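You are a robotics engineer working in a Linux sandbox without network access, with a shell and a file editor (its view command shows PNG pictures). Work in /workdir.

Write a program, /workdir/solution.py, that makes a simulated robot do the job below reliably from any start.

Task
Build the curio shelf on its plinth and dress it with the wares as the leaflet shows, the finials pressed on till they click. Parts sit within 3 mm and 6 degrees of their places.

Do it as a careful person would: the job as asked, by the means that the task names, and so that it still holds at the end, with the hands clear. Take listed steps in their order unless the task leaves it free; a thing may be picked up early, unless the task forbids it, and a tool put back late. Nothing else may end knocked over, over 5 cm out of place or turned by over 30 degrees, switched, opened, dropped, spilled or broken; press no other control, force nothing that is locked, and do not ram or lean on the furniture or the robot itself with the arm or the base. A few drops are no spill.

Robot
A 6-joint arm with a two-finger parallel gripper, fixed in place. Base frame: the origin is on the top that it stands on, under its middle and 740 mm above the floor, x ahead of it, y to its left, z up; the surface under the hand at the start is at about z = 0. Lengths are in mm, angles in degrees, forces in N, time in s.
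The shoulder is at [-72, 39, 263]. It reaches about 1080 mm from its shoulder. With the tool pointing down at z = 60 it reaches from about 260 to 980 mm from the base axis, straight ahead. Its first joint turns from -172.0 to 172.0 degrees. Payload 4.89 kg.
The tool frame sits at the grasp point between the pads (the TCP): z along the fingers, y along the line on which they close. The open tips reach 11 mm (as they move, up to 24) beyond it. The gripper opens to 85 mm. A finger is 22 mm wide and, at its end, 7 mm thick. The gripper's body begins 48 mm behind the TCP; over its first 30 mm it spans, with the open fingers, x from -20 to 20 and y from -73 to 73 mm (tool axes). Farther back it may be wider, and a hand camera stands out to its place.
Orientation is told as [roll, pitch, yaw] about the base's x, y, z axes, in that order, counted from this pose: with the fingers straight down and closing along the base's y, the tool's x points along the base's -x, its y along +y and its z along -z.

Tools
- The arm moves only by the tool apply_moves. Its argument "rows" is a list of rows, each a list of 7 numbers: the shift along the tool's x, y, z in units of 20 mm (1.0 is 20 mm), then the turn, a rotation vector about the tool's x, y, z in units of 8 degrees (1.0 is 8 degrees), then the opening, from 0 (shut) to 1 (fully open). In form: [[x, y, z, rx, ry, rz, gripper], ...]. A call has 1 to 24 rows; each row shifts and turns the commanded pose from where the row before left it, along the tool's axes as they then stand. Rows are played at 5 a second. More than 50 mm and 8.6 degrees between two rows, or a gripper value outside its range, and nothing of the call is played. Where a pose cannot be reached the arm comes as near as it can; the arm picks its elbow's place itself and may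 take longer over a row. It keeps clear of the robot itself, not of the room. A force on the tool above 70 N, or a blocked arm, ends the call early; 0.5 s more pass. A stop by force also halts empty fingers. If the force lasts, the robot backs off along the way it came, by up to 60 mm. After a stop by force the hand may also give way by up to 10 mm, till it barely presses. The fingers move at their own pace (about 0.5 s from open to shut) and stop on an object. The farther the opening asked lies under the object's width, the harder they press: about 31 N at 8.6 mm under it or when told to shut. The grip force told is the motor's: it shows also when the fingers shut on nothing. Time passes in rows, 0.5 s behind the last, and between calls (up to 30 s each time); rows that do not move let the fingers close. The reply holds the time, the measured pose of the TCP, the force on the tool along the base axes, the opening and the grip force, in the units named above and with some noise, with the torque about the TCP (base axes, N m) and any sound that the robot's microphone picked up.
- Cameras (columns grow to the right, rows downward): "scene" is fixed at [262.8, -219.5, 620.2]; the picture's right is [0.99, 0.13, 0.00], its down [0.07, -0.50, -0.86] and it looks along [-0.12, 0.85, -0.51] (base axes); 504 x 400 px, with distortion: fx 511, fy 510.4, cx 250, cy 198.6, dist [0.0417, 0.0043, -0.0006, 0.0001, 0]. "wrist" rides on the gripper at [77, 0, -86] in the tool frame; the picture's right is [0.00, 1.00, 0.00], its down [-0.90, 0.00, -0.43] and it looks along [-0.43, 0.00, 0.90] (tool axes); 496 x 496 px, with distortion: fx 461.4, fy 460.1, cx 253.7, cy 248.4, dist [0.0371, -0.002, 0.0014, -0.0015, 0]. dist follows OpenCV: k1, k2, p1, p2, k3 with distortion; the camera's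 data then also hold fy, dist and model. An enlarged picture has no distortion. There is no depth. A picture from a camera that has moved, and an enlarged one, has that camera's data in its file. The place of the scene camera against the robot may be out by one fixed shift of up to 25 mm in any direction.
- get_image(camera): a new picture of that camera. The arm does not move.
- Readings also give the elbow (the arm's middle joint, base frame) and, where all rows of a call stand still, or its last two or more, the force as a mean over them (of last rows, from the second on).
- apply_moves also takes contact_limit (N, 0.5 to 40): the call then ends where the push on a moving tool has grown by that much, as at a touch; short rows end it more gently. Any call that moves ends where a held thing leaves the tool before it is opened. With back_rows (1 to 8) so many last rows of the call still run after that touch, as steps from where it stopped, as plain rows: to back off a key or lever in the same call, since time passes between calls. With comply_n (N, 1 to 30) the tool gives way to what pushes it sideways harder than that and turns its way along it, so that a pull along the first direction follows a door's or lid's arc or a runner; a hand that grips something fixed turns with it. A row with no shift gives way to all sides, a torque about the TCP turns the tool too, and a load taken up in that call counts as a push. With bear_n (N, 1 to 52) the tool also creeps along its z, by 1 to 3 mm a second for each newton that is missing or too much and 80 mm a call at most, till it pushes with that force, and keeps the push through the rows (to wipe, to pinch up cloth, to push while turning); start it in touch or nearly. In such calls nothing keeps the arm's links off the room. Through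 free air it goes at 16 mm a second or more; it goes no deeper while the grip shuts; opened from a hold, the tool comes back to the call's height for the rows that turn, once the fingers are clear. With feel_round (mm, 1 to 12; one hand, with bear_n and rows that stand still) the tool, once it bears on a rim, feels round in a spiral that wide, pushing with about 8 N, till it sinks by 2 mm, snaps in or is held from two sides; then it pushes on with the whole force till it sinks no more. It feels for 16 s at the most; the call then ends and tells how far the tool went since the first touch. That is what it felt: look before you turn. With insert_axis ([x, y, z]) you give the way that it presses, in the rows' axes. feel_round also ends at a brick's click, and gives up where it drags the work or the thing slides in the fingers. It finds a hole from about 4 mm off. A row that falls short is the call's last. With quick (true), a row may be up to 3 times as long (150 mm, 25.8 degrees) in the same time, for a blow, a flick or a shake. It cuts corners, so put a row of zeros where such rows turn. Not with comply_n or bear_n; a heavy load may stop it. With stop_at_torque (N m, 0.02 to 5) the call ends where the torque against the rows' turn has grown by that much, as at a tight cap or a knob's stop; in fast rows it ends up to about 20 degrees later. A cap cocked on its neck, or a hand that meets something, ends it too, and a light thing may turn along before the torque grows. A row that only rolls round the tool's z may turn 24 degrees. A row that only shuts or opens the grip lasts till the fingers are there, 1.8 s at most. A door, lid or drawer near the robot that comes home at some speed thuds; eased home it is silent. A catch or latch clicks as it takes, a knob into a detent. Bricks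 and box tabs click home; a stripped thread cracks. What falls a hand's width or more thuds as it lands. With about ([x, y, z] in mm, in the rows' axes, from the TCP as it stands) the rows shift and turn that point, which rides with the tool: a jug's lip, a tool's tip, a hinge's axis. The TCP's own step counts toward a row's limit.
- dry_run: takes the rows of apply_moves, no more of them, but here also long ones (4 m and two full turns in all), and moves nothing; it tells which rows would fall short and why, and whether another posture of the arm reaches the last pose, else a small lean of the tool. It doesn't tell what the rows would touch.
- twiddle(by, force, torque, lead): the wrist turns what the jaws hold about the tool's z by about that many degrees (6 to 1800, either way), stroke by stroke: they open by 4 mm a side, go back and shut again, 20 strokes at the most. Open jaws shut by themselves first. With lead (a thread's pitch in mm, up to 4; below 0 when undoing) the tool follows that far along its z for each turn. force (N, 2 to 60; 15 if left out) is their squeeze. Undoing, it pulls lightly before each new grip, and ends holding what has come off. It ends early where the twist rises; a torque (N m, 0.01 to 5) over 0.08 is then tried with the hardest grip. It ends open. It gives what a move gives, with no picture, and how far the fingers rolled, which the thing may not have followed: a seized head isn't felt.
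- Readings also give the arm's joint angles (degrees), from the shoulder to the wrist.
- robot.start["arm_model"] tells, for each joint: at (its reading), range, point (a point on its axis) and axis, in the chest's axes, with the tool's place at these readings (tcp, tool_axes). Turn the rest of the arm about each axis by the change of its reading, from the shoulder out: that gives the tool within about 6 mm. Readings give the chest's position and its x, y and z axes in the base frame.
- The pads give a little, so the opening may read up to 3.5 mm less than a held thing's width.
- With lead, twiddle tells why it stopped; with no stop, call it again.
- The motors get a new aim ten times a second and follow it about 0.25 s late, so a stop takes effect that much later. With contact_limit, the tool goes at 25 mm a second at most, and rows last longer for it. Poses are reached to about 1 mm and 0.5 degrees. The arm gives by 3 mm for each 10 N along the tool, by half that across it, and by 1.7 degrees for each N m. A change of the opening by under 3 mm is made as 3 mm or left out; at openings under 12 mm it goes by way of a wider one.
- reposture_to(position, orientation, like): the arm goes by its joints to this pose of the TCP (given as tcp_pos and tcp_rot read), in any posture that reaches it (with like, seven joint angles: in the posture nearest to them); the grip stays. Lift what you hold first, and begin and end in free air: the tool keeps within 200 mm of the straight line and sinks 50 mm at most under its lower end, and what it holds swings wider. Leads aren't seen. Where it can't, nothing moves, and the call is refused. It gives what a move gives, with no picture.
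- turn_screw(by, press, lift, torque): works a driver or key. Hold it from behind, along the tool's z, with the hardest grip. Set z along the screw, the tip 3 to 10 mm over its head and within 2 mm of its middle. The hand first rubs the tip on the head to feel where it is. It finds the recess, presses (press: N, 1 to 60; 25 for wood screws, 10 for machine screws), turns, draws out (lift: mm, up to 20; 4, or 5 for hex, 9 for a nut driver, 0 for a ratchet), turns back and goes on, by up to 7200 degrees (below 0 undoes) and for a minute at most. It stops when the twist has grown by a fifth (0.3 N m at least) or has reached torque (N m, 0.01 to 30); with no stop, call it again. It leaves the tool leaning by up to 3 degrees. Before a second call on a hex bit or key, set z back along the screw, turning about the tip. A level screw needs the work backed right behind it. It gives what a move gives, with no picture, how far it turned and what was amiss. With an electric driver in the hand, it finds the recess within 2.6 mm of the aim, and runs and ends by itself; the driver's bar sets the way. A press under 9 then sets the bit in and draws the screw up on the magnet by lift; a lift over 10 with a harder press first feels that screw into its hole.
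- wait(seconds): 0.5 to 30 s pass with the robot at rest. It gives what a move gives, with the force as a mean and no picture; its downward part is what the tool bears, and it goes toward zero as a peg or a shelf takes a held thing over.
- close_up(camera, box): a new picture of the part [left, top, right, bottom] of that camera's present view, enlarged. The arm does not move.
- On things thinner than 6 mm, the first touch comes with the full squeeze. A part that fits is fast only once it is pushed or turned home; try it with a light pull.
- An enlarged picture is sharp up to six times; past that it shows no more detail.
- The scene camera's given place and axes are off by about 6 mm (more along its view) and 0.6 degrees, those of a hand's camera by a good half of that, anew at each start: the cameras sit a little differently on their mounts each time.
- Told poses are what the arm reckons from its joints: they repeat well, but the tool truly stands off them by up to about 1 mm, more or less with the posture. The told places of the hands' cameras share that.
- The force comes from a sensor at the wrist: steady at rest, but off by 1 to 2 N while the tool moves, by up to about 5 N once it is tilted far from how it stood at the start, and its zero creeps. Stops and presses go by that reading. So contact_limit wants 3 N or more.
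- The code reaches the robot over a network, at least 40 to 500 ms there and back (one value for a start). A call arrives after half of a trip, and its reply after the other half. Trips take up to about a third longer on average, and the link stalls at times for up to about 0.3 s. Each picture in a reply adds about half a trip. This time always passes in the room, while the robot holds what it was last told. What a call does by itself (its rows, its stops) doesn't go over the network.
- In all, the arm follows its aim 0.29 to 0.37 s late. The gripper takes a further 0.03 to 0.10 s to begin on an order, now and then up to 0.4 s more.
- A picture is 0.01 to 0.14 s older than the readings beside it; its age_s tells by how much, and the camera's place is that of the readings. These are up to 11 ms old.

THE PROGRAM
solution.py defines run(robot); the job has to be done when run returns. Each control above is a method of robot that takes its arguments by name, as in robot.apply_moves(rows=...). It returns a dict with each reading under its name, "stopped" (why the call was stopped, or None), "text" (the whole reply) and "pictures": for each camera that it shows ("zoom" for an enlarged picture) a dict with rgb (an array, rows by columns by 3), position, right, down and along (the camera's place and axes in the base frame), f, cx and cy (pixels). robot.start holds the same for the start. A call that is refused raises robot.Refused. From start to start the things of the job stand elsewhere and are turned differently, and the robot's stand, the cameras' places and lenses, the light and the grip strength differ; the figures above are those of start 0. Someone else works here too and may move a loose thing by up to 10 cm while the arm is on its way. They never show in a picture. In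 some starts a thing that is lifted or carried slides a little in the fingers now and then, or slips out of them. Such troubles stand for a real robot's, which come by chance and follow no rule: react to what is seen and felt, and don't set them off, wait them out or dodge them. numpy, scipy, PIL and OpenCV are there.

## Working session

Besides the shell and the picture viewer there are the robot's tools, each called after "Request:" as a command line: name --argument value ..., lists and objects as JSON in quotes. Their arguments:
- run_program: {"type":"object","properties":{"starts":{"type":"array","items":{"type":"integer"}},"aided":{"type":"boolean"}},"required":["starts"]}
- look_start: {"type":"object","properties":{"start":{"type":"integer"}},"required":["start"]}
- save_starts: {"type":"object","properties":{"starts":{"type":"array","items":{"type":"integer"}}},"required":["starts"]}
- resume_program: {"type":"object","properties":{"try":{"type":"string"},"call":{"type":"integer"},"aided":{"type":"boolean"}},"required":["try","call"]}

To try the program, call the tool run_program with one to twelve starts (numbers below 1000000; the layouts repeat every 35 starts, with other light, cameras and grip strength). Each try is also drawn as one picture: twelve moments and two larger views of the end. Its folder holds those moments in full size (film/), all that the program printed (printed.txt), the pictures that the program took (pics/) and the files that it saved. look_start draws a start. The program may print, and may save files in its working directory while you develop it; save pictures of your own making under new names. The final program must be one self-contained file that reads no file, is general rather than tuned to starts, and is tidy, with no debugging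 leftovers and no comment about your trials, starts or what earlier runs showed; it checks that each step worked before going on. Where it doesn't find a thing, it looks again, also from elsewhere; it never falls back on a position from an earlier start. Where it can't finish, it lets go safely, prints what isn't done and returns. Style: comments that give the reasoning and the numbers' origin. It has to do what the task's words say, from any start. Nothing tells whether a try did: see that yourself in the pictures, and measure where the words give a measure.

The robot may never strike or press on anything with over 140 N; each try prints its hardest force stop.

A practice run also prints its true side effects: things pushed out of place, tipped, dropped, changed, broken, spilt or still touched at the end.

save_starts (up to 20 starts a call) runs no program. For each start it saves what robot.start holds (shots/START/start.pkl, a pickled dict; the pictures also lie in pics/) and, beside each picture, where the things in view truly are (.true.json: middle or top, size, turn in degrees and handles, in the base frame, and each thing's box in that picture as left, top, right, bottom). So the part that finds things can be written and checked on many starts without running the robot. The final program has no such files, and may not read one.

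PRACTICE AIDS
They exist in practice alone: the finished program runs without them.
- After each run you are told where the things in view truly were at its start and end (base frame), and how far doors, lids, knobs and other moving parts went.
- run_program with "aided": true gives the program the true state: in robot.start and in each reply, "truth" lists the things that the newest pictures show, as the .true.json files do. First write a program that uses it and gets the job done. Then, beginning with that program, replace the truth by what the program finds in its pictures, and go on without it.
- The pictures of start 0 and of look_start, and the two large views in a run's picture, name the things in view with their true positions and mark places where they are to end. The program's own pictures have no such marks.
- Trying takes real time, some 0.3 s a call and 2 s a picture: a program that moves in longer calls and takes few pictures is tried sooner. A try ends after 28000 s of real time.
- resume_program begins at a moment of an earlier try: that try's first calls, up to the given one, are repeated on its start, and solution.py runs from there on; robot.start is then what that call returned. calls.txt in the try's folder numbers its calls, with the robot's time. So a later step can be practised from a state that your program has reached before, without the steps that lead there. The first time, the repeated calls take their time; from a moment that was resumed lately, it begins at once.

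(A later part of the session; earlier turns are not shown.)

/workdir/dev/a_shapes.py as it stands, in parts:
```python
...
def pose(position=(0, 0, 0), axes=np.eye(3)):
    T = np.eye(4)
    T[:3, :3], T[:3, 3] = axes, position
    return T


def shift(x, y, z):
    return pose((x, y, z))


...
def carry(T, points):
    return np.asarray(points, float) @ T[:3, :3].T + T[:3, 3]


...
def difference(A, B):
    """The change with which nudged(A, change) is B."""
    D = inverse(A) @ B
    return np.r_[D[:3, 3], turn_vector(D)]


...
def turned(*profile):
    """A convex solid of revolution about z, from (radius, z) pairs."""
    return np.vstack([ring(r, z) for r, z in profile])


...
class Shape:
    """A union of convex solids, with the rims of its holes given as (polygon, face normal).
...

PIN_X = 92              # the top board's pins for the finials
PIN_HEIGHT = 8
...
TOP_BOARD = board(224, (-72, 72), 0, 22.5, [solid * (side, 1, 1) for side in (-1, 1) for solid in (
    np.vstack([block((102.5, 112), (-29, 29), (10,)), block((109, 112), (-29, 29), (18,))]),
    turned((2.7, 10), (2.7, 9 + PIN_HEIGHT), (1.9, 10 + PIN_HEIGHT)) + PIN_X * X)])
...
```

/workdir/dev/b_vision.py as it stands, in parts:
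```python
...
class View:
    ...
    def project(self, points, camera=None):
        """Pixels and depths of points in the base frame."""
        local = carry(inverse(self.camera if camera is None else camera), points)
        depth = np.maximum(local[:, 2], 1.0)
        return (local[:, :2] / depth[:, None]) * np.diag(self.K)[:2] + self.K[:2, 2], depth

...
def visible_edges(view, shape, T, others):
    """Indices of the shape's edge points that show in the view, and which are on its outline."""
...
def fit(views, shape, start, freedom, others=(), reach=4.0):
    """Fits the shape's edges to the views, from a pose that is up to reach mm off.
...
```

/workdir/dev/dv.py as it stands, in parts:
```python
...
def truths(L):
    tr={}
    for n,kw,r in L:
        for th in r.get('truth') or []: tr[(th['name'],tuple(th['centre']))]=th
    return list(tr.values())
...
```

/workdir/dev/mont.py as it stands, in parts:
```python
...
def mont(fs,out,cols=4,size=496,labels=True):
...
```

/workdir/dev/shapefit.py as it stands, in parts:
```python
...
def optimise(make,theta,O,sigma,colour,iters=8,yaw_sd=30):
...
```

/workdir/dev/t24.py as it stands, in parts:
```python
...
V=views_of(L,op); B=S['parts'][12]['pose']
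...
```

```bash
cd /workdir/dev; cat wrap.py dv.py shapefit.py t24.py resume.py build.sh ov.py last.py tr.sh moved.py
```

```text
# ---- DEV WRAPPER ----
import pickle, time, traceback
np.set_printoptions(precision=2,suppress=True,linewidth=200)
class Logged:
    def __init__(s,robot): s.robot=robot; s.start=robot.start; s.Refused=robot.Refused; s.log=[('start',{},s.strip(robot.start))]
    @staticmethod
    def strip(r):
        r=dict(r); r['pictures']={k:{a:b for a,b in p.items() if a!='rgb'} for k,p in r.get('pictures',{}).items()}; return r
    def __getattr__(s,name):
        def call(**kw):
            r=getattr(s.robot,name)(**kw); s.log.append((name,kw,s.strip(r))); return r
        return call
_run=run
def run(robot):
    global LOG
    LOG=Logged(robot); t0=time.time()
    try: _run(LOG)
    except BaseException: print(' | '.join(l.strip() for l in traceback.format_exc().split('\n')[3:] if '~~' not in l and '^^' not in l)[-600:])
    finally:
        dbgsnap(JOB); pickle.dump(SNAPS,open('snaps.pkl','wb'))
        pickle.dump(LOG.log,open('log.pkl','wb')); pickle.dump(FITS,open('fits.pkl','wb')); open('trace.txt','w').write('\n'.join(TRACE))
        print('calls',len(LOG.log),'real %.0f cpu %.0f'%(time.time()-t0,time.process_time()))
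TRACE=[]
def dbg(*a):
    TRACE.append('[%d] '%(len(LOG.log)-1)+' '.join('%.2f'%x if isinstance(x,float) else str(x) for x in a))
FITS=[]
def dbgname(shape):
    return next((k for k,v in globals().items() if v is shape),None) or (shape.solids,shape.rims)
def dbgfit(views,shape,start,whiten,others,reach,T):
    if len(views)<3: FITS.append(dict(call=len(LOG.log)-1,calls=[v.call for v in views],shape=dbgname(shape),start=start,whiten=whiten,others=[(dbgname(s),U) for s,U in others],reach=reach,T=T,mount=views[0].optics.mount_error,table=views[0].optics.table))
_init=View.__init__
def _view_init(s,*a): _init(s,*a); s.call=len(LOG.log)-1
View.__init__=_view_init
def snapshot(job):
    a=job.arm
    return dict(call=len(LOG.log)-1,mount=a.optics.mount_error,table=a.optics.table,aim=a.aim,tool=a.tool,gap=a.gap,opening=a.opening,offset=a.offset,
        parts=[{k:v for k,v in vars(p).items() if k not in('shape',)} for p in job.parts+[job.plinth,job.rack,job.leaflet]],
        held=job.parts.index(job.held) if job.held else None,grip=job.grip,outline=job.outline,bearing=job.bearing,
        fixed=[(s.colour,s.solids,T) for s,T in job.fixed],clutter=[(np.packbits(c.away==0),c.high[2]) for c,T in job.clutter])
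def restore(job,S):
    a=job.arm; a.optics.mount_error,a.optics.table,a.optics.calibrated=S['mount'],S['table'],True
    a.aim,a.tool,a.gap,a.opening,a.offset=S['aim'],S['tool'],S['gap'],S['opening'],S['offset']
    for p,d in zip(job.parts+[job.plinth,job.rack,job.leaflet],S['parts']): vars(p).update(d)
    job.held=None if S['held'] is None else job.parts[S['held']]; job.grip=S['grip']; job.outline=S['outline']; job.bearing=S['bearing']
    job.fixed=[(STAND,np.eye(4))]+list(walls(job.outline))
    job.clutter=[(Clutter(np.unpackbits(b).reshape(520,520)>0,h),np.eye(4)) for b,h in S['clutter']]
SNAPS=[]
def dbgsnap(job): SNAPS.append(snapshot(job))
_jinit=Job.__init__
def _job_init(s,arm):
    global JOB
    arm.robot.start['pictures'].setdefault('scene',dict(position=[0,0,900.],along=[1,0,-1.]))
    _jinit(s,arm); JOB=s
    if RESUME:
        import base64,zlib
        S=pickle.loads(zlib.decompress(base64.b64decode(RESUME))); s.survey=lambda: restore(s,S)
Job.__init__=_job_init
RESUME=None
"""offline helpers"""
import pickle,time,sys,os
HERE=os.path.dirname(os.path.abspath(__file__))
for f in ('a_shapes.py','b_vision.py','c_arm.py','d_world.py','e_job.py'):
    if os.path.exists(f'{HERE}/{f}'): exec(compile(open(f'{HERE}/{f}').read(),f,'exec'))
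from mont import mont
np.set_printoptions(precision=2,suppress=True,linewidth=200)
def told(r): return pose(r['tcp_pos'],Rotation.from_euler('xyz',r['tcp_rot'],degrees=True).as_matrix()@np.diag([-1.,1,-1]))
def oldviews(path,optics):
    return [View(p,r['finger_gap'],optics) for n,p,r,t in pickle.load(open(path,'rb')) if p is not None and n not in('grip','arm')]
def overlay(view,items,k=2,crop=None):
    im=cv2.resize(view.rgb[...,::-1].copy(),None,fx=k,fy=k,interpolation=cv2.INTER_CUBIC)
    allp=[]
    for j,(shape,T) in enumerate(items):
        idx,o=visible_edges(view,shape,T,[it for i,it in enumerate(items) if i!=j])
        if not len(idx): continue
        px=(view.project(carry(T,shape.point[idx]))[0]+.5)*k-.5
        if j==0: allp=px
        for p,oo in zip(px,o): cv2.circle(im,(int(p[0]*8),int(p[1]*8)),8,(0,255,0) if oo else (255,255,0),-1,cv2.LINE_AA,3)
    c,_=cv2.findContours(cv2.resize(view.fingers,None,fx=k,fy=k),0,1); cv2.drawContours(im,c,-1,(255,0,255),1)
    if crop and len(allp):
        m=(allp.min(0)+allp.max(0))/2; h=(allp.max(0)-allp.min(0)).max()/2+crop
        x0,y0=np.maximum(m-h,0).astype(int); im=im[y0:int(m[1]+h),x0:int(m[0]+h)]
    return im
def load(run):
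    """log entries with rgb put back"""
    import glob
    d=glob.glob(f'/workdir/runs/{run}')[-1]; L=pickle.load(open(d+'/log.pkl','rb'))
    fs=sorted(glob.glob(d+'/pics/*.png'),key=lambda f:(int(os.path.basename(f).split('_')[0]),f))
    ps=[p for n,kw,r in L for k,p in sorted(r['pictures'].items())]
    if len(fs)!=len(ps): print('pictures',len(fs),len(ps))
    for f,p in zip(fs,ps): p['rgb']=cv2.imread(f)[...,::-1].copy()
    return L
def views_of(L,optics):
    V={}; gap=85
    for i,(n,kw,r) in enumerate(L):
        gap=r.get('finger_gap',gap)
        if i:
            for p in r['pictures'].values():
                if 'rgb' in p: V[i]=View(p,gap,optics)
    return V
def truths(L):
    tr={}
    for n,kw,r in L:
        for th in r.get('truth') or []: tr[(th['name'],tuple(th['centre']))]=th
    return list(tr.values())
def dbg(*a): print(*['%.2f'%x if isinstance(x,float) else x for x in a])

def dbgfit(*a): pass
def rundir(run):
    import glob
    return glob.glob(f'/workdir/runs/{run}*')[-1]
class Replay:
    def __init__(s,run):
        s.d=rundir(run); s.L=load(os.path.basename(s.d)); s.F=pickle.load(open(s.d+'/fits.pkl','rb')); s.op=Optics(); s.op.calibrated=True; s.V={}
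        s.op.mount_error=s.F[-1]['mount']; s.op.table=s.F[-1]['table']
    def view(s,i):
        if i not in s.V:
            gap=next(r['finger_gap'] for n,kw,r in s.L[i::-1] if 'finger_gap' in r)
            s.V[i]=View(next(iter(s.L[i][2]['pictures'].values())),gap,s.op)
        return s.V[i]
    @staticmethod
    def shape(n): return globals()[n] if isinstance(n,str) else Shape('wood',*n)
    def fits(s,lo,hi=None):
        return [dict(f,name=f['shape'] if isinstance(f['shape'],str) else 'frame',shape=s.shape(f['shape']),others=[(s.shape(n),U) for n,U in f['others']],views=[s.view(i) for i in f['calls']]) for f in s.F if lo<=f['call']<=(hi or lo)]
def draw(view,shape,T,others,k=3,gain=1.0,crop=30):
    im=cv2.resize(view.rgb[...,::-1].copy(),None,fx=k,fy=k,interpolation=cv2.INTER_CUBIC); im=np.clip(im*gain,0,255).astype(np.uint8)
    s=EdgeSearch(view,shape,T,others,1.0)
    if len(s.points):
        ok=((np.abs(s.misses(T))<np.maximum(0.6*s.scale,1.3)[:,None])&(s.strength>0)).any(1); px=(s.pixels+.5)*k-.5
        for p,o in zip(px,ok): cv2.circle(im,(int(p[0]*8),int(p[1]*8)),10,(0,255,0) if o else (255,0,255),-1,cv2.LINE_AA,3)
        m=(px.min(0)+px.max(0))/2; h=(px.max(0)-px.min(0)).max()/2+crop*k
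        x0,y0=np.maximum(m-h,0).astype(int); im=im[y0:int(m[1]+h),x0:int(m[0]+h)]
    return im

_w=open(HERE+'/wrap.py').read(); exec(_w[_w.index('def restore'):_w.index('SNAPS=[]')])
def dbgsnap(job): pass
class FakeArm:
    def __init__(s): s.robot=s; s.start={'pictures':{'scene':dict(position=[0,0,900.],along=[1,0,-1.])}}; s.optics=Optics()
def job_at(run,i=-1):
    S=pickle.load(open(rundir(run)+'/snaps.pkl','rb'))[i]; j=Job(FakeArm()); restore(j,S); return j
from dv import *
import re
from scipy.spatial import cKDTree
def data(run):
    L=load(run); op=Optics(); W=pickle.load(open(f'../runs/{run}/world.pkl','rb')); op.mount_error=W['mount']; op.table=W['table']; op.calibrated=True
    V=views_of(L,op); S={}
    for l in open(f'../runs/{run}/trace.txt'):
        m=re.match(r'\[(\d+)\] shot (.*)',l)
        if m: S.setdefault(m[2],[]).append(V[int(m[1])])
    return W,S
def obs(names,extra=()):
    O=[]
    for run in ('011_start27','011_start24'):
        W,S=data(run)
        for n in names: O+=[[v,W['poses'][n]] for v in S[n]]
    for run,name in extra:
        R=Replay(run); best={}
        for f in R.fits(0,9999):
            if f['name']==name and len(f['views'])==1 and (f['call'] not in best): best[f['call']]=[f['views'][0],f['T']]
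        O+=best.values()
    return O
def optimise(make,theta,O,sigma,colour,iters=8,yaw_sd=30):
    theta=np.array(theta,float); th0=theta.copy(); n=len(theta)
    verts=lambda th: np.vstack(make(th)[0]+[r for r,_ in make(th)[1]])
    for it in range(iters):
        sh=Shape(colour,*make(theta)); V0=verts(theta); dV=np.array([verts(theta+.01*e)-V0 for e in np.eye(n)])/.01
        tree=cKDTree(V0); H=np.diag(1/np.broadcast_to(sigma,n)**2); g=H@(theta-th0); sup=[]
        for o in O:
            v,T=o; f=fit([v],sh,T,np.diag(1/np.array([50,50,1,.1,.1,yaw_sd]))@np.kron(np.eye(2),T[:3,:3]),(),2 if it==0 else 1); o[1]=T=f.pose; sup.append(f.support)
            s=EdgeSearch(v,sh,T,(),3.0); pl,w=s.best(T,1.5 if it<iters/2 else .6); w=w/max(w.mean(),1e-9)*.2
            d,i=tree.query(s.points,4); k=1/(d+.05)**2; k/=k.sum(1,keepdims=True); dP=(dV[:,i]*k[None,...,None]).sum(2)
            J=np.column_stack([((v.project(carry(T,s.points+.01*dp))[0]-s.pixels)*s.normals).sum(1)/.01 for dp in dP])
            r,Jp=linearised(lambda c:s.residuals(nudged(T,c),pl),6)
            sw=np.sqrt(w)/s.scale/.3; J,Jp,r=J*sw[:,None],Jp*sw[:,None],r*sw
            Hp=Jp.T@Jp+(lambda W:W.T@W)(on_level(T,.7,.1)); A=J.T@Jp@np.linalg.inv(Hp)
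            H=H+J.T@J-A@Jp.T@J; g=g+J.T@r-A@Jp.T@r
        theta-=np.clip(np.linalg.solve(H,g),-1,1)
        if it in(0,iters-1): print(it,np.mean(sup).round(3),np.round(sup,2))
    return theta
def show(sh,O,out='../v/a.png',n=12):
    mont([draw(v,sh,fit([v],sh,T,on_level(T,1),(),1).pose,(),k=2,crop=10) for v,T in O[:n]],out,5,380)
if __name__=='__main__':
  if sys.argv[1]=='teapot':
    zs=(0,6,15,23,32,41)
    def make(t):
        h=t[7:28].reshape(7,3); s=t[28:43].reshape(5,3)[:4]
        return [turned(*zip(t[:7],zs+(t[44],))),*tube(*h),*tube(*s)],[(ring(t[43],t[44]),Z),(ring(t[45],t[46]),Z)]
    th=[19.5,26,30.7,32.3,31,27.2,22.5,-26.4,38.3,5,-35.4,42.5,4.7,-43.9,41,4.3,-48,33.6,4,-46.8,24.5,3.9,-40.6,16.9,4,-30.4,13.6,5, 25.5,25,12.5,27,33,10,31,42,6,35,48,3.7,0,0,0, 14.8,46.5,17.8,49,2.6,48.5,36]
    O=obs(['teapot'],[('015','TEAPOT')]); t=optimise(make,th,O,1.5,'wood',10); print(t.round(1).tolist()); print(np.array([(heading(T[:3,0]),T[2,3]) for v,T in O]).T); show(Shape('wood',*make(t)),O)
  if sys.argv[1]=='vase':
    def make(t):
        return [turned((t[0],0),(t[1],12),(t[2],25),(t[3],38),(t[4],t[5]),(t[6],56),(t[7],63),(t[8],t[9])),turned((t[10],66),(t[10],t[11])),turned((t[10],t[11]),(t[12],t[13]),(t[14],81))],[]
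    th=[13.6,17,20,22.5,23.7,47.5,21,16.7,8.3,67,8.3,76,11.5,79.5,10.8]
    O=obs(['vase'],[('015','VASE'),('016','VASE')]); t=optimise(make,th,O,1.5,'celadon',10); print(t.round(1).tolist()); show(Shape('celadon',*make(t)),O)
from dv import *
d=rundir('028'); L=load(os.path.basename(d)); S=pickle.load(open(d+'/snaps.pkl','rb'))[-1]
op=Optics(); op.calibrated=True; op.mount_error=S['mount']; op.table=S['table']
V=views_of(L,op); B=S['parts'][12]['pose']
calls=[int(l[1:l.index(']')]) for l in open(d+'/trace.txt')]
if __name__=='__main__':
    ims=[]
    for c in calls:
        f=fit([V[c-1]],TOP_BOARD,B,(2,2,.5,.1,.1,.5),(),3); print(c,difference(B,f.pose),f.support)
        v=V[c]; im=v.rgb[...,::-1].copy(); im=np.clip(im*1.4,0,255).astype(np.uint8)
        idx,o=visible_edges(v,TOP_BOARD,f.pose,())
        for p in v.project(carry(f.pose,TOP_BOARD.point[idx]))[0]: cv2.circle(im,(int(p[0]*8),int(p[1]*8)),12,(0,255,0),-1,cv2.LINE_AA,3)
        ims.append(im)
    mont(ims,'../v/a.png',5,400)
"""resume.py run index : embeds a snapshot in solution.py; prints the call to resume from"""
import pickle,glob,sys,zlib,base64
d=glob.glob(f'/workdir/runs/{sys.argv[1]}*')[-1]; S=pickle.load(open(d+'/snaps.pkl','rb'))[int(sys.argv[2])]
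open('/workdir/solution.py','a').write('\nRESUME=%r\n'%base64.b64encode(zlib.compress(pickle.dumps(S)))); print(d,S['call'],sum(p['done'] for p in S['parts']))
#!/bin/bash
# build.sh file... : dev build with the logging wrapper
cd /workdir/dev; cat a_shapes.py b_vision.py c_arm.py "$@" wrap.py > ../solution.py; python3 -m py_compile ../solution.py
"""ov.py run lo hi [name filter] : overlays of logged fits"""
from dv import *
R=Replay(sys.argv[1]); ims=[]
for f in R.fits(int(sys.argv[2]),int(sys.argv[3])):
    if len(sys.argv)>4 and f['name'] not in sys.argv[4:]: continue
    for v in f['views']:
        im=draw(v,f['shape'],f['T'],f['others'],gain=1.5); im=cv2.resize(im,None,fx=600/max(im.shape),fy=600/max(im.shape),interpolation=cv2.INTER_AREA)
        cv2.putText(im,'%d %s'%(f['call'],f['name']),(3,20),0,.7,(0,255,255),2); ims.append(im)
mont(ims,'../v/a.png',min(len(ims),3 if len(ims)<7 else 4),600 if len(ims)<7 else 450)
"""last.py run [n or list of call numbers]: montage of pictures"""
import sys,glob,os
from mont import mont
d=glob.glob(f'/workdir/runs/{sys.argv[1]}*')[-1]
fs=sorted(glob.glob(d+'/pics/*.png'),key=lambda f:(int(os.path.basename(f).split('_')[0]),f))
a=sys.argv[2] if len(sys.argv)>2 else '4'
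if ':' in a:
    lo,hi=map(int,a.split(':')); fs=[f for f in fs if lo<=int(os.path.basename(f).split('_')[0])<=hi]
else: fs=fs[-int(a):]
mont(fs,'/workdir/v/a.png',min(len(fs),4 if len(fs)<9 else 6),400 if len(fs)<9 else 300)
#!/bin/bash
# tr.sh run [n]
tail -n ${2:-30} $(ls -d /workdir/runs/$1* | tail -1)/trace.txt | cut -c1-220
# when did things move, relative to the arm?
import pickle,glob,sys,numpy as np
for d in sorted(glob.glob('/workdir/runs/'+sys.argv[1]+'*')):
    try: L=pickle.load(open(d+'/log.pkl','rb')); n,kw,r=L[0]
    except Exception: continue
    seen={}; tcp=None
    for i,(n,kw,r) in enumerate(L):
        tcp=r.get('tcp_pos',tcp)
        if n not in('get_image','close_up'): continue
        for th in r.get('truth') or []:
            if th['name'] in('bud vase','show teapot','show teapot lid','long shelf board','short shelf board','top shelf board','shelf plinth'):
                c=np.array(th['centre']); o=seen.get(th['name'])
                if o is not None and 8<np.linalg.norm(c-o[1]) and abs(c[2]-o[1][2])<1 and abs(c[2]-th['size'][2]/2)<1: print(d[-12:],th['name'],o,'->',i,c,tcp,r.get('t'))
                seen[th['name']]=(i,c,tcp)
```

```bash
cd /workdir/dev; sed -i 's/^PIN_X = 92 /PIN_X = 90 /' a_shapes.py; cat x6.py; cat ../runs/028*/trace.txt; python3 - <<'E'
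from t24 import *
print(sorted(V))
for t in truths(L): print(t['name'],t['centre'],t['size'],t.get('turn'))
ims=[np.clip(V[c].rgb[...,::-1]*1.4,0,255).astype(np.uint8) for c in calls]
mont(ims,'../v/a.png',5,400)
E
```

```text
def run(robot):
    job=Job(Arm(robot)); job.survey(); arm=job.arm
    B=job.parts[12].pose
    for x,z in ((92,14),(-92,20)):
        P=carry(B,(x,0,z))
        for yaw,lean in ((0,0),(90,-30),(180,0),(-90,-30),(0,-35),(180,-35),(90,25)):
            T=look_pose(P,heading(B[:3,0])+yaw,170,lean)
            if job.room([T])>10:
                path=job.way_to(T)
                if path and not job.follow(path):
                    arm.look(); arm.look(FINIAL,B@shift(x,0,5)); dbg(x,yaw,lean)
[5] 92 0 0
[9] 92 90 -30
[13] 92 180 0
[18] 92 -90 -30
[22] 92 0 -35
[26] 92 90 25
[30] -92 0 0
[34] -92 90 -30
[38] -92 180 0
[43] -92 -90 -30
[47] -92 0 -35
[52] -92 180 -35
[56] -92 90 25[1, 4, 5, 8, 9, 12, 13, 17, 18, 21, 22, 25, 26, 29, 30, 33, 34, 37, 38, 42, 43, 46, 47, 51, 52, 55, 56]
shelf plinth [262.0, -525.0, 11.0] [290.0, 84.0, 22.0] None
medium upright [281.0, -407.0, 52.0] [10.0, 58.0, 78.0] None
medium upright [262.0, -526.0, 52.0] [10.0, 58.0, 78.0] None
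tallest upright [242.0, -644.0, 77.0] [10.0, 58.0, 128.0] None
short upright [253.0, -577.0, 162.0] [10.0, 58.0, 58.0] None
tall upright [276.0, -435.0, 137.0] [10.0, 58.0, 108.0] None
short upright [258.0, -549.0, 112.0] [10.0, 58.0, 58.0] None
long shelf board [269.0, -479.0, 87.0] [180.0, 58.0, 10.0] None
short shelf board [250.0, -598.0, 137.0] [130.0, 58.0, 10.0] None
top shelf board [264.0, -506.0, 191.0] [224.0, 58.0, 18.0] None
show cup [272.0, -466.0, 33.0] [48.0, 48.0, 28.0] None
show cup [269.0, -479.0, 104.0] [48.0, 48.0, 28.0] None
show cup [248.0, -613.0, 153.0] [48.0, 48.0, 28.0] None
bud vase [251.0, -587.0, 59.0] [48.0, 46.0, 81.0] None
show teapot [117.0, -515.0, 25.0] [91.0, 63.0, 50.0] None
show teapot lid [70.0, -665.0, 14.0] [34.0, 34.0, 27.0] None
```

View /workdir/v/a.png

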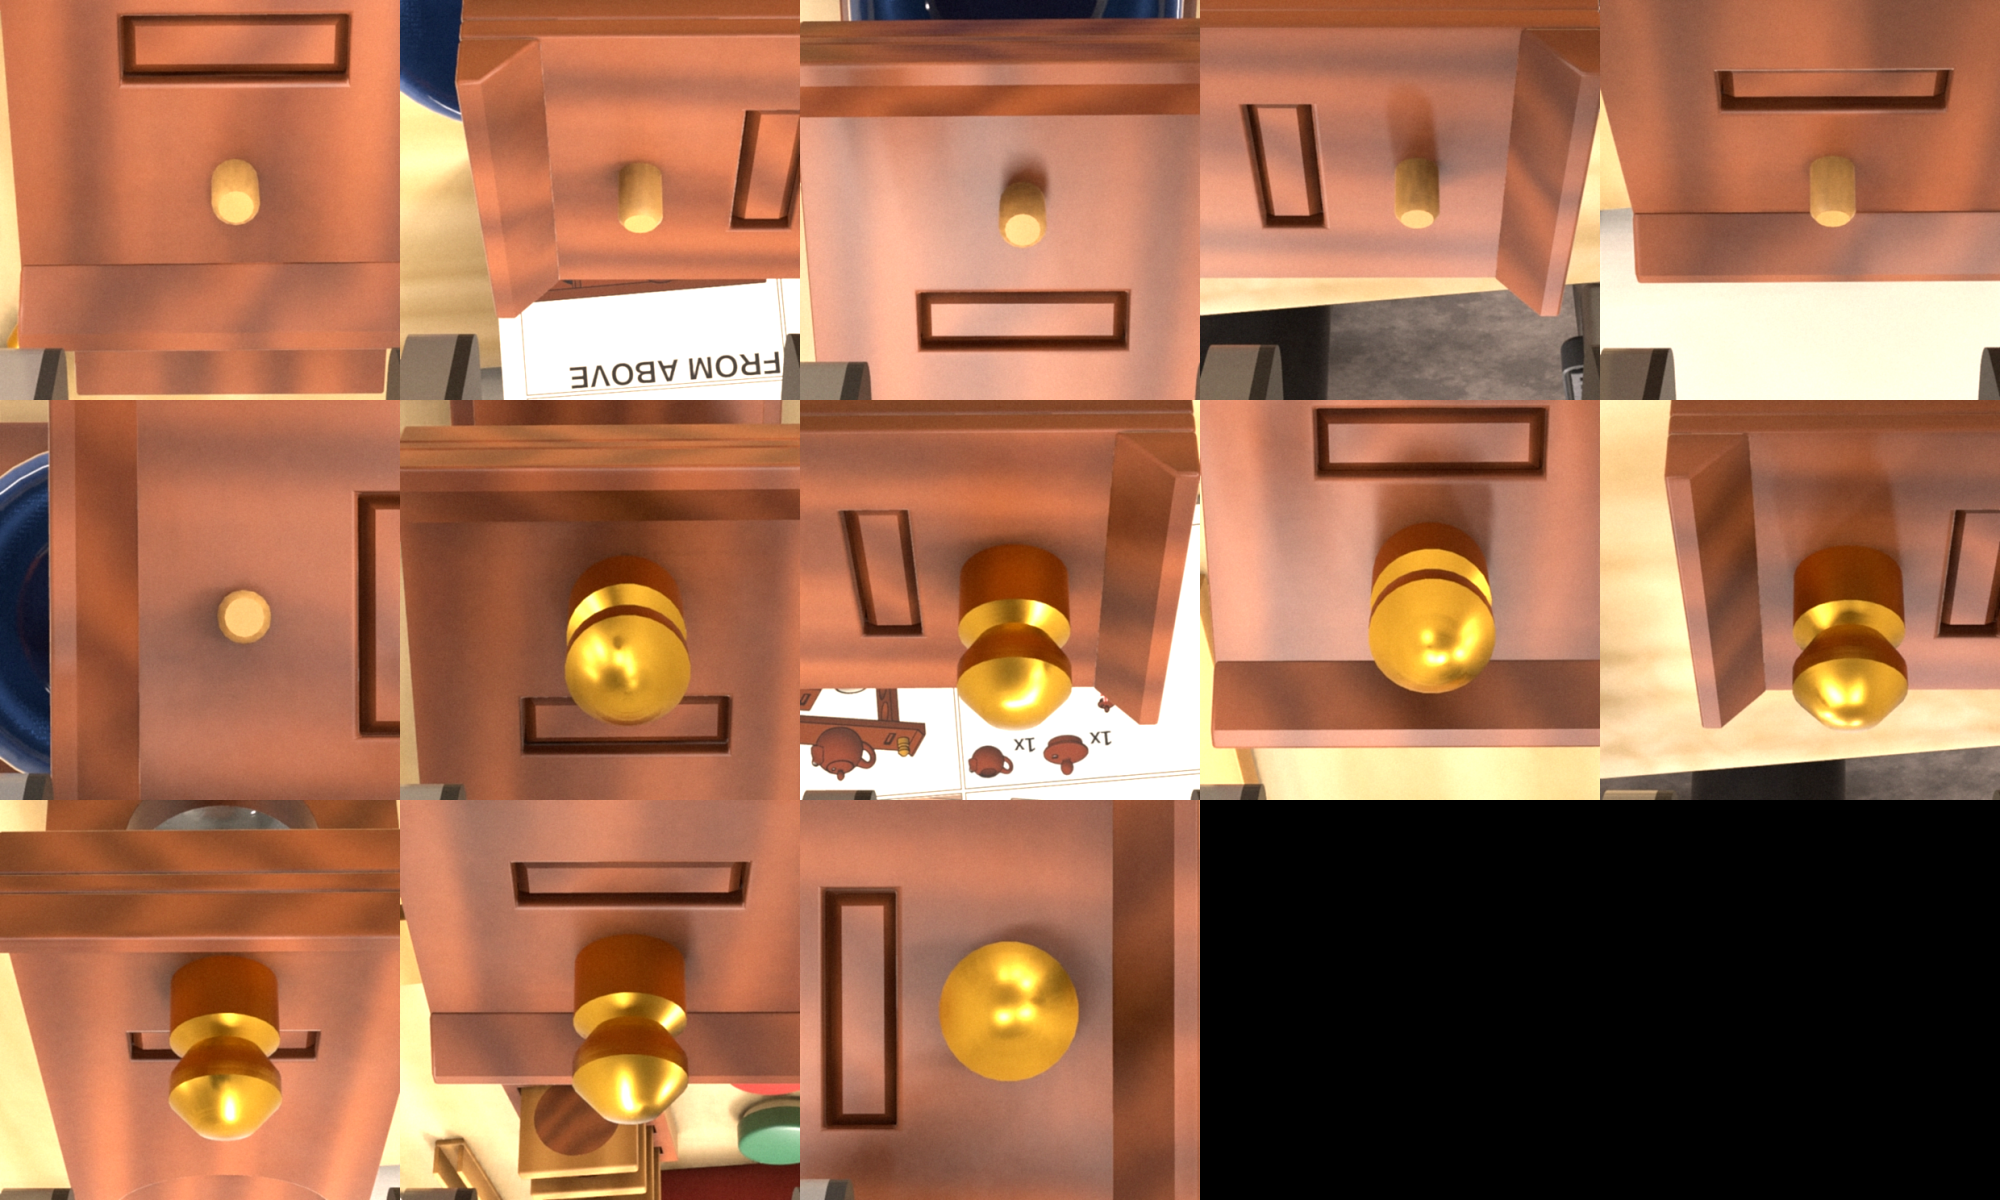

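```bash
cd /workdir/dev; cat > t25.py <<'E'
from t24 import *
import shapefit
O=[];ims=[]
PIN=Shape('wood',[turned((2.9,0),(2.9,7),(2.0,8))])
BP={}
for c in calls:
    f=fit([V[c-1]],TOP_BOARD,B,(2,2,.5,.1,.1,.5),(),3); BP[c]=f.pose
    if c>=30: O.append([V[c],f.pose@shift(-90,0,10)])
def make(t):
    return [turned((7.5,0),(7.5,t[0]),(t[1],t[2])),turned((t[1],t[2]),(t[3],t[4]),(t[5],t[6]),(t[7],t[8]),(t[9],t[10]),(0.5,t[11]))],[]
def ov(sh):
    ims=[]
    for c in calls:
        s,T=(sh,BP[c]@shift(-90,0,10)) if c>=30 else (PIN,BP[c]@shift(90,0,10))
        v=V[c]; im=np.clip(v.rgb[...,::-1]*1.4,0,255).astype(np.uint8); im=cv2.resize(im,None,fx=2,fy=2,interpolation=cv2.INTER_CUBIC)
        idx,o=visible_edges(v,s,T,())
        px=v.project(carry(T,s.point[idx]))[0]*2+.5
        for p in px: cv2.circle(im,(int(p[0]*8),int(p[1]*8)),14,(0,255,0),-1,cv2.LINE_AA,3)
        m=px.mean(0).astype(int); ims.append(im[max(0,m[1]-280):m[1]+280,max(0,m[0]-280):m[0]+280])
    mont(ims,'../v/a.png',5,400)
if __name__=='__main__':
    ov(Shape('brass',*make([9,4.5,12,7.4,16,7.2,18,4.3,21.3,2.5,22.3,23])))
E
python3 t25.py
```

```text
(no output)
```

View /workdir/v/a.png

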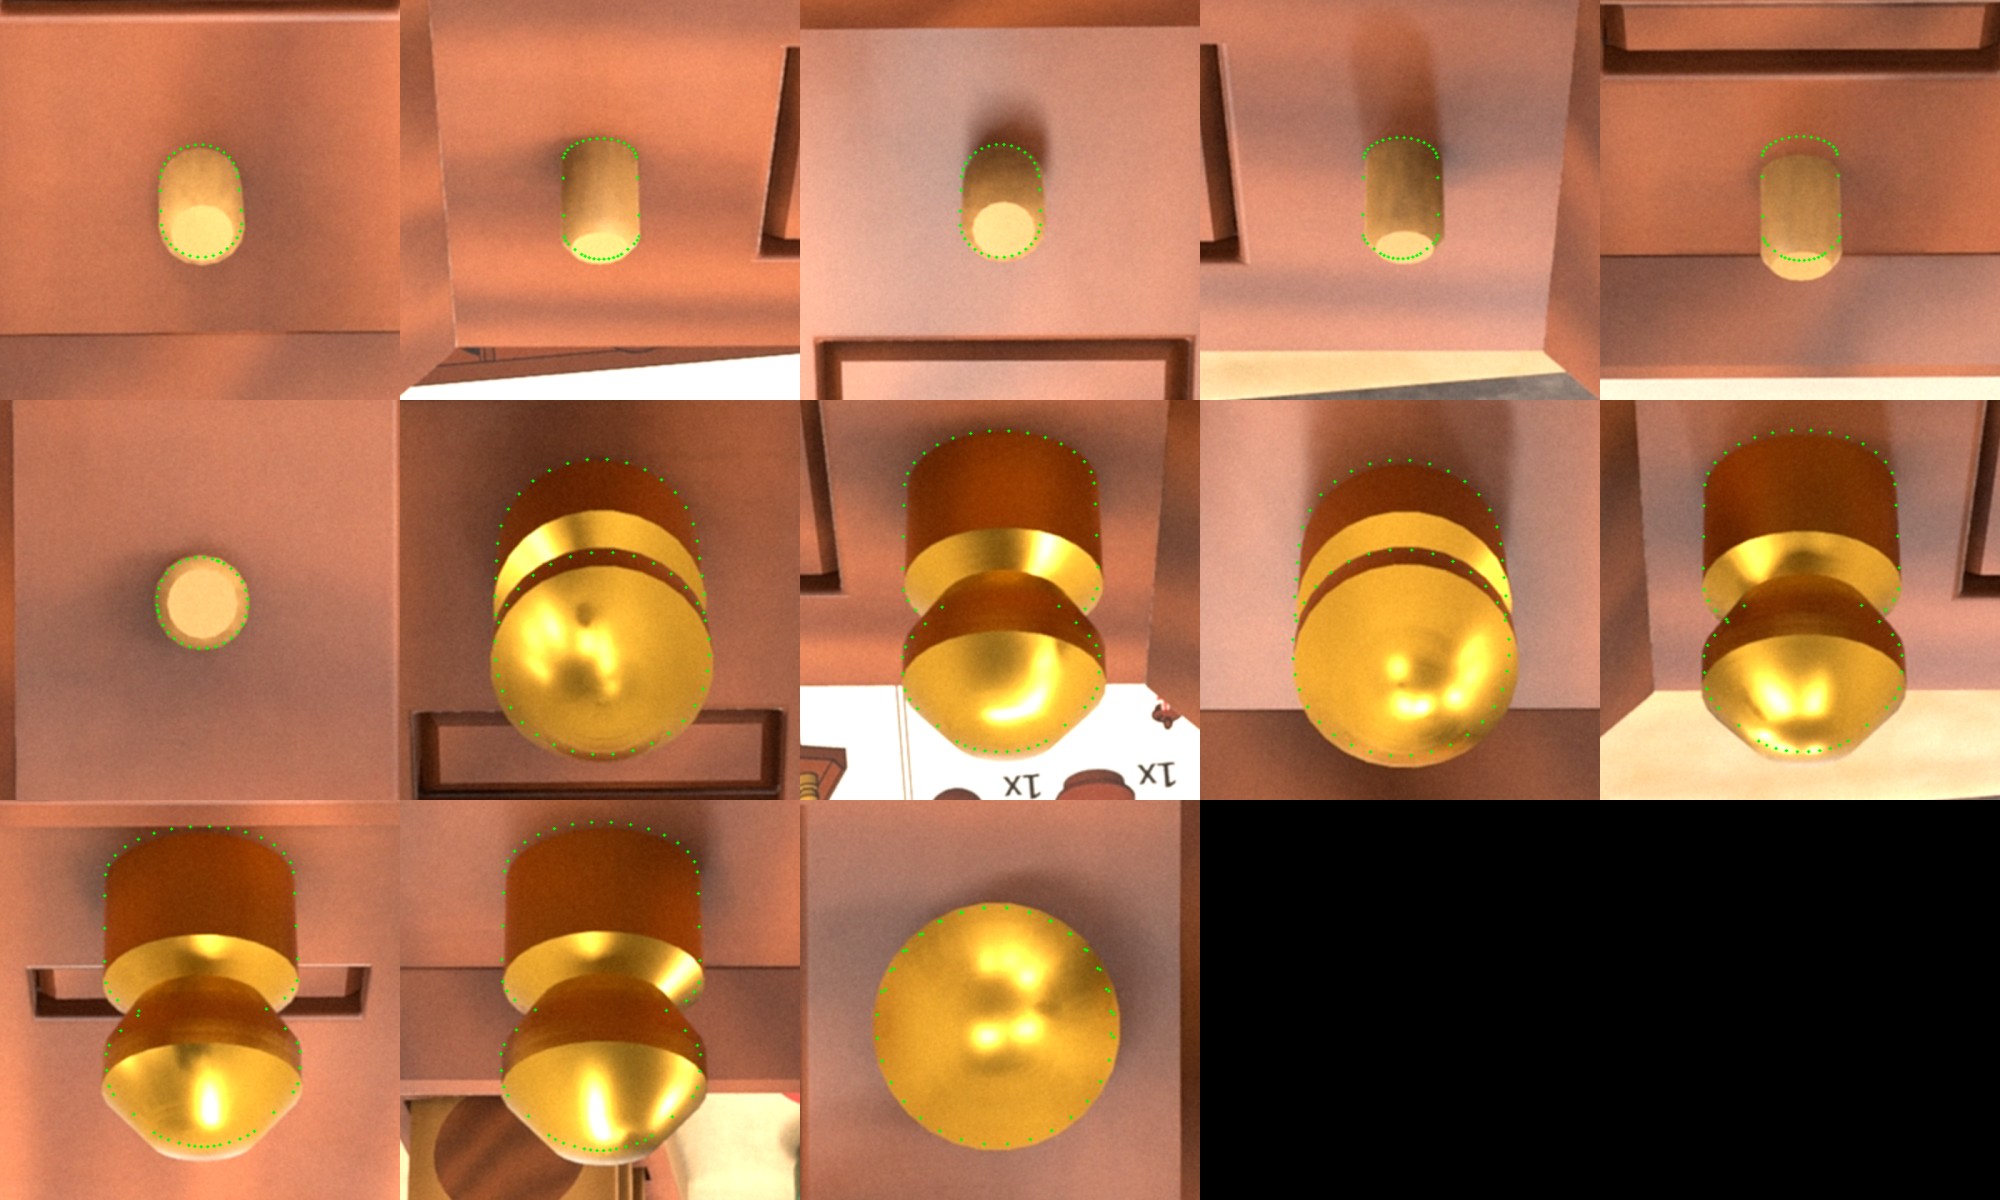

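```bash
cd /workdir/dev; cat > t26.py <<'E'
from t25 import *
t=shapefit.optimise(make,[9,4.5,12,7.3,16,7.5,18.6,4.2,22.6,2.5,23.5,24],O,0.8,'brass',8)
print(t.round(1).tolist()); ov(Shape('brass',*make(t)))
print([difference(BP[c]@shift(-90,0,10),o[1]) for c,o in zip([c for c in calls if c>=30],O)])
E
python3 t26.py; grep -i -h -A8 finial ../shots/27/pics/*.true.json | head -30; grep -rl finial ../shots/*/pics/*.json | head
```

```text
0 0.98 [1.   1.   1.   0.96 0.97 0.93 1.  ]
7 1.0 [1. 1. 1. 1. 1. 1. 1.]
[9.4, 5.2, 11.6, 7.6, 15.5, 7.6, 18.4, 4.1, 22.3, 2.4, 23.2, 24.0]
[array([ 0.24, -0.01, -0.27,  0.02, -0.01, -0.12]), array([-0.26,  0.69, -0.49,  0.01,  0.02, -0.22]), array([-0.23, -0.27,  0.16,  0.04,  0.  ,  3.44]), array([ 0.03, -0.45,  0.03, -0.01, -0.02,  2.88]), array([ 0.91, -0.04,  0.01,  0.03, -0.03,  3.24]), array([-0.81, -0.22,  0.  ,  0.01,  0.03, -3.05]), array([-0.05, -0.03,  0.28,  0.01, -0.06,  7.99])]
{"time_s": 0.0, "things": [{"name": "shelf plinth", "centre": [262.0, -525.0, 11.0], "size": [290.0, 84.0, 22.0], "yaw": -99.0, "tilt": 0, "foot_top_z": [0.0, 22.0], "box": [200, 190, 328, 295]}, {"name": "medium upright", "centre": [385.0, -234.0, 48.0], "size": [10.0, 58.0, 78.0], "yaw": -90.0, "tilt": 0, "foot_top_z": [9.0, 87.0], "box": [95, 279, 132, 321]}, {"name": "medium upright", "centre": [385.0, -298.0, 48.0], "size": [10.0, 58.0, 78.0], "yaw": -90.0, "tilt": 0, "foot_top_z": [9.0, 87.0], "box": [122, 254, 157, 295]}, {"name": "tallest upright", "centre": [385.0, -170.0, 73.0], "size": [10.0, 58.0, 128.0], "yaw": -90.0, "tilt": 0, "foot_top_z": [9.0, 137.0], "box": [57, 284, 105, 350]}, {"name": "short upright", "centre": [385.0, -330.0, 38.0], "size": [10.0, 58.0, 58.0], "yaw": -90.0, "tilt": 0, "foot_top_z": [9.0, 67.0], "box": [136, 252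, 168, 283]}, {"name": "tall upright", "centre": [385.0, -202.0, 63.0], "size": [10.0, 58.0, 108.0], "yaw": -90.0, "tilt": 0, "foot_top_z": [9.0, 117.0], "box": [76, 279, 119, 335]}, {"name": "short upright", "centre": [385.0, -266.0, 38.0], "size": [10.0, 58.0, 58.0], "yaw": -90.0, "tilt": 0, "foot_top_z": [9.0, 67.0], "box": [111, 274, 145, 307]}, {"name": "long shelf board", "centre": [268.0, -797.0, 5.0], "size": [180.0, 58.0, 10.0], "yaw": -117.0, "tilt": 0, "foot_top_z": [0.0, 10.0], "box": [283, 150, 360, 190]}, {"name": "short shelf board", "centre": [397.0, -766.0, 5.0], "size": [130.0, 58.0, 10.0], "yaw": -75.0, "tilt": 0, "foot_top_z": [0.0, 10.0], "box": [248, 142, 285, 178]}, {"name": "top shelf board", "centre": [420.0, -492.0, 9.0], "size": [224.0, 58.0, 18.0], "yaw": 81.0, "tilt": 0, "foot_top_z": [0.0, 18.0], "box": [138, 186, 238, 261]}, {"name": "show cup", "centre": [262.0, -281.0, 14.0], "size": [48.0, 48.0, 28.0], "yaw": -155.0, "tilt": 0, "foot_top_z": [0.0, 28.0], "box": [179, 308, 209, 337]}, {"name": "bud vase", "centre": [176.0, -310.0, 40.0], "size": [48.0, 46.0, 81.0], "yaw": -88.0, "tilt": 0, "foot_top_z": [0.0, 81.0], "box": [234, 301, 266, 347]}, {"name": "show teapot", "centre": [117.0, -515.0, 25.0], "size": [91.0, 63.0, 50.0], "yaw": 141.0, "tilt": 0, "foot_top_z": [0.0, 50.0], "handles": [[148.0, -540.0, 31.0]], "box": [319, 241, 355, 283]}, {"name": "show teapot lid", "centre": [70.0, -665.0, 14.0], "size": [34.0, 34.0, 27.0], "yaw": 131.0, "tilt": 0, "foot_top_z": [0.0, 27.0], "box": [378, 223, 396, 239]}, {"name": "brass finial", "centre": [166.0, -728.0, 8.0], "size": [15.0, 15.0, 23.0], "yaw": -130.0, "tilt": 90, "foot_top_z": [0.0, 15.0], "box": [346, 195, 359, 203]}, {"name": "brass finial", "centre": [31.0, -476.0, 8.0], "size":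 [15.0, 15.0, 23.0], "yaw": 16.0, "tilt": 90, "foot_top_z": [0.0, 15.0], "box": [365, 298, 380, 309]}]}
--
{"time_s": 0.0, "things": [{"name": "shelf plinth", "centre": [262.0, -525.0, 11.0], "size": [290.0, 84.0, 22.0], "yaw": -99.0, "tilt": 0, "foot_top_z": [0.0, 22.0], "box": [-3, -7, 249, 117]}, {"name": "medium upright", "centre": [385.0, -234.0, 48.0], "size": [10.0, 58.0, 78.0], "yaw": -90.0, "tilt": 0, "foot_top_z": [9.0, 87.0], "box": [395, 151, 439, 237]}, {"name": "medium upright", "centre": [385.0, -298.0, 48.0], "size": [10.0, 58.0, 78.0], "yaw": -90.0, "tilt": 0, "foot_top_z": [9.0, 87.0], "box": [326, 151, 355, 237]}, {"name": "tallest upright", "centre": [385.0, -170.0, 73.0], "size": [10.0, 58.0, 128.0], "yaw": -90.0, "tilt": 0, "foot_top_z": [9.0, 137.0], "box": [466, 151, 507, 249]}, {"name": "short upright", "centre": [385.0, -330.0, 38.0], "size": [10.0, 58.0, 58.0], "yaw": -90.0, "tilt": 0, "foot_top_z": [9.0, 67.0], "box": [292, 151, 311, 228]}, {"name": "tall upright", "centre": [385.0, -202.0, 63.0], "size": [10.0, 58.0, 108.0], "yaw": -90.0, "tilt": 0, "foot_top_z": [9.0, 117.0], "box": [433, 151, 500, 253]}, {"name": "short upright", "centre": [385.0, -266.0, 38.0], "size": [10.0, 58.0, 58.0], "yaw": -90.0, "tilt": 0, "foot_top_z": [9.0, 67.0], "box": [360, 151, 390, 228]}, {"name": "long shelf board", "centre": [268.0, -797.0, 5.0], "size": [180.0, 58.0, 10.0], "yaw": -117.0, "tilt": 0, "foot_top_z": [0.0, 10.0]}, {"name": "short shelf board", "centre": [397.0, -766.0, 5.0], "size": [130.0, 58.0, 10.0], "yaw": -75.0, "tilt": 0, "foot_top_z": [0.0, 10.0]}, {"name": "top shelf board", "centre": [420.0, -492.0, 9.0], "size": [224.0, 58.0, 18.0], "yaw": 81.0, "tilt": 0, "foot_top_z": [0.0, 18.0], "box": [1, 164, 248, 261]}, {"name": "show cup", "centre":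 [262.0, -281.0, 14.0], "size": [48.0, 48.0, 28.0], "yaw": -155.0, "tilt": 0, "foot_top_z": [0.0, 28.0], "box": [338, -2, 401, 67]}, {"name": "bud vase", "centre": [176.0, -310.0, 40.0], "size": [48.0, 46.0, 81.0], "yaw": -88.0, "tilt": 0, "foot_top_z": [0.0, 81.0]}, {"name": "show teapot", "centre": [117.0, -515.0, 25.0], "size": [91.0, 63.0, 50.0], "yaw": 141.0, "tilt": 0, "foot_top_z": [0.0, 50.0], "handles": [[148.0, -540.0, 31.0]]}, {"name": "show teapot lid", "centre": [70.0, -665.0, 14.0], "size": [34.0, 34.0, 27.0], "yaw": 131.0, "tilt": 0, "foot_top_z": [0.0, 27.0]}, {"name": "brass finial", "centre": [166.0, -728.0, 8.0], "size": [15.0, 15.0, 23.0], "yaw": -130.0, "tilt": 90, "foot_top_z": [0.0, 15.0]}, {"name": "brass finial", "centre": [31.0, -476.0, 8.0], "size": [15.0, 15.0, 23.0], "yaw": 16.0, "tilt": 90, "foot_top_z": [0.0, 15.0]}]}
../shots/19/pics/000_scene.true.json
../shots/19/pics/000_wrist.true.json
../shots/27/pics/000_scene.true.json
../shots/27/pics/000_wrist.true.json
../shots/28/pics/000_scene.true.json
../shots/28/pics/000_wrist.true.json
../shots/30/pics/000_scene.true.json
../shots/30/pics/000_wrist.true.json
../shots/6/pics/000_scene.true.json
../shots/6/pics/000_wrist.true.json
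```

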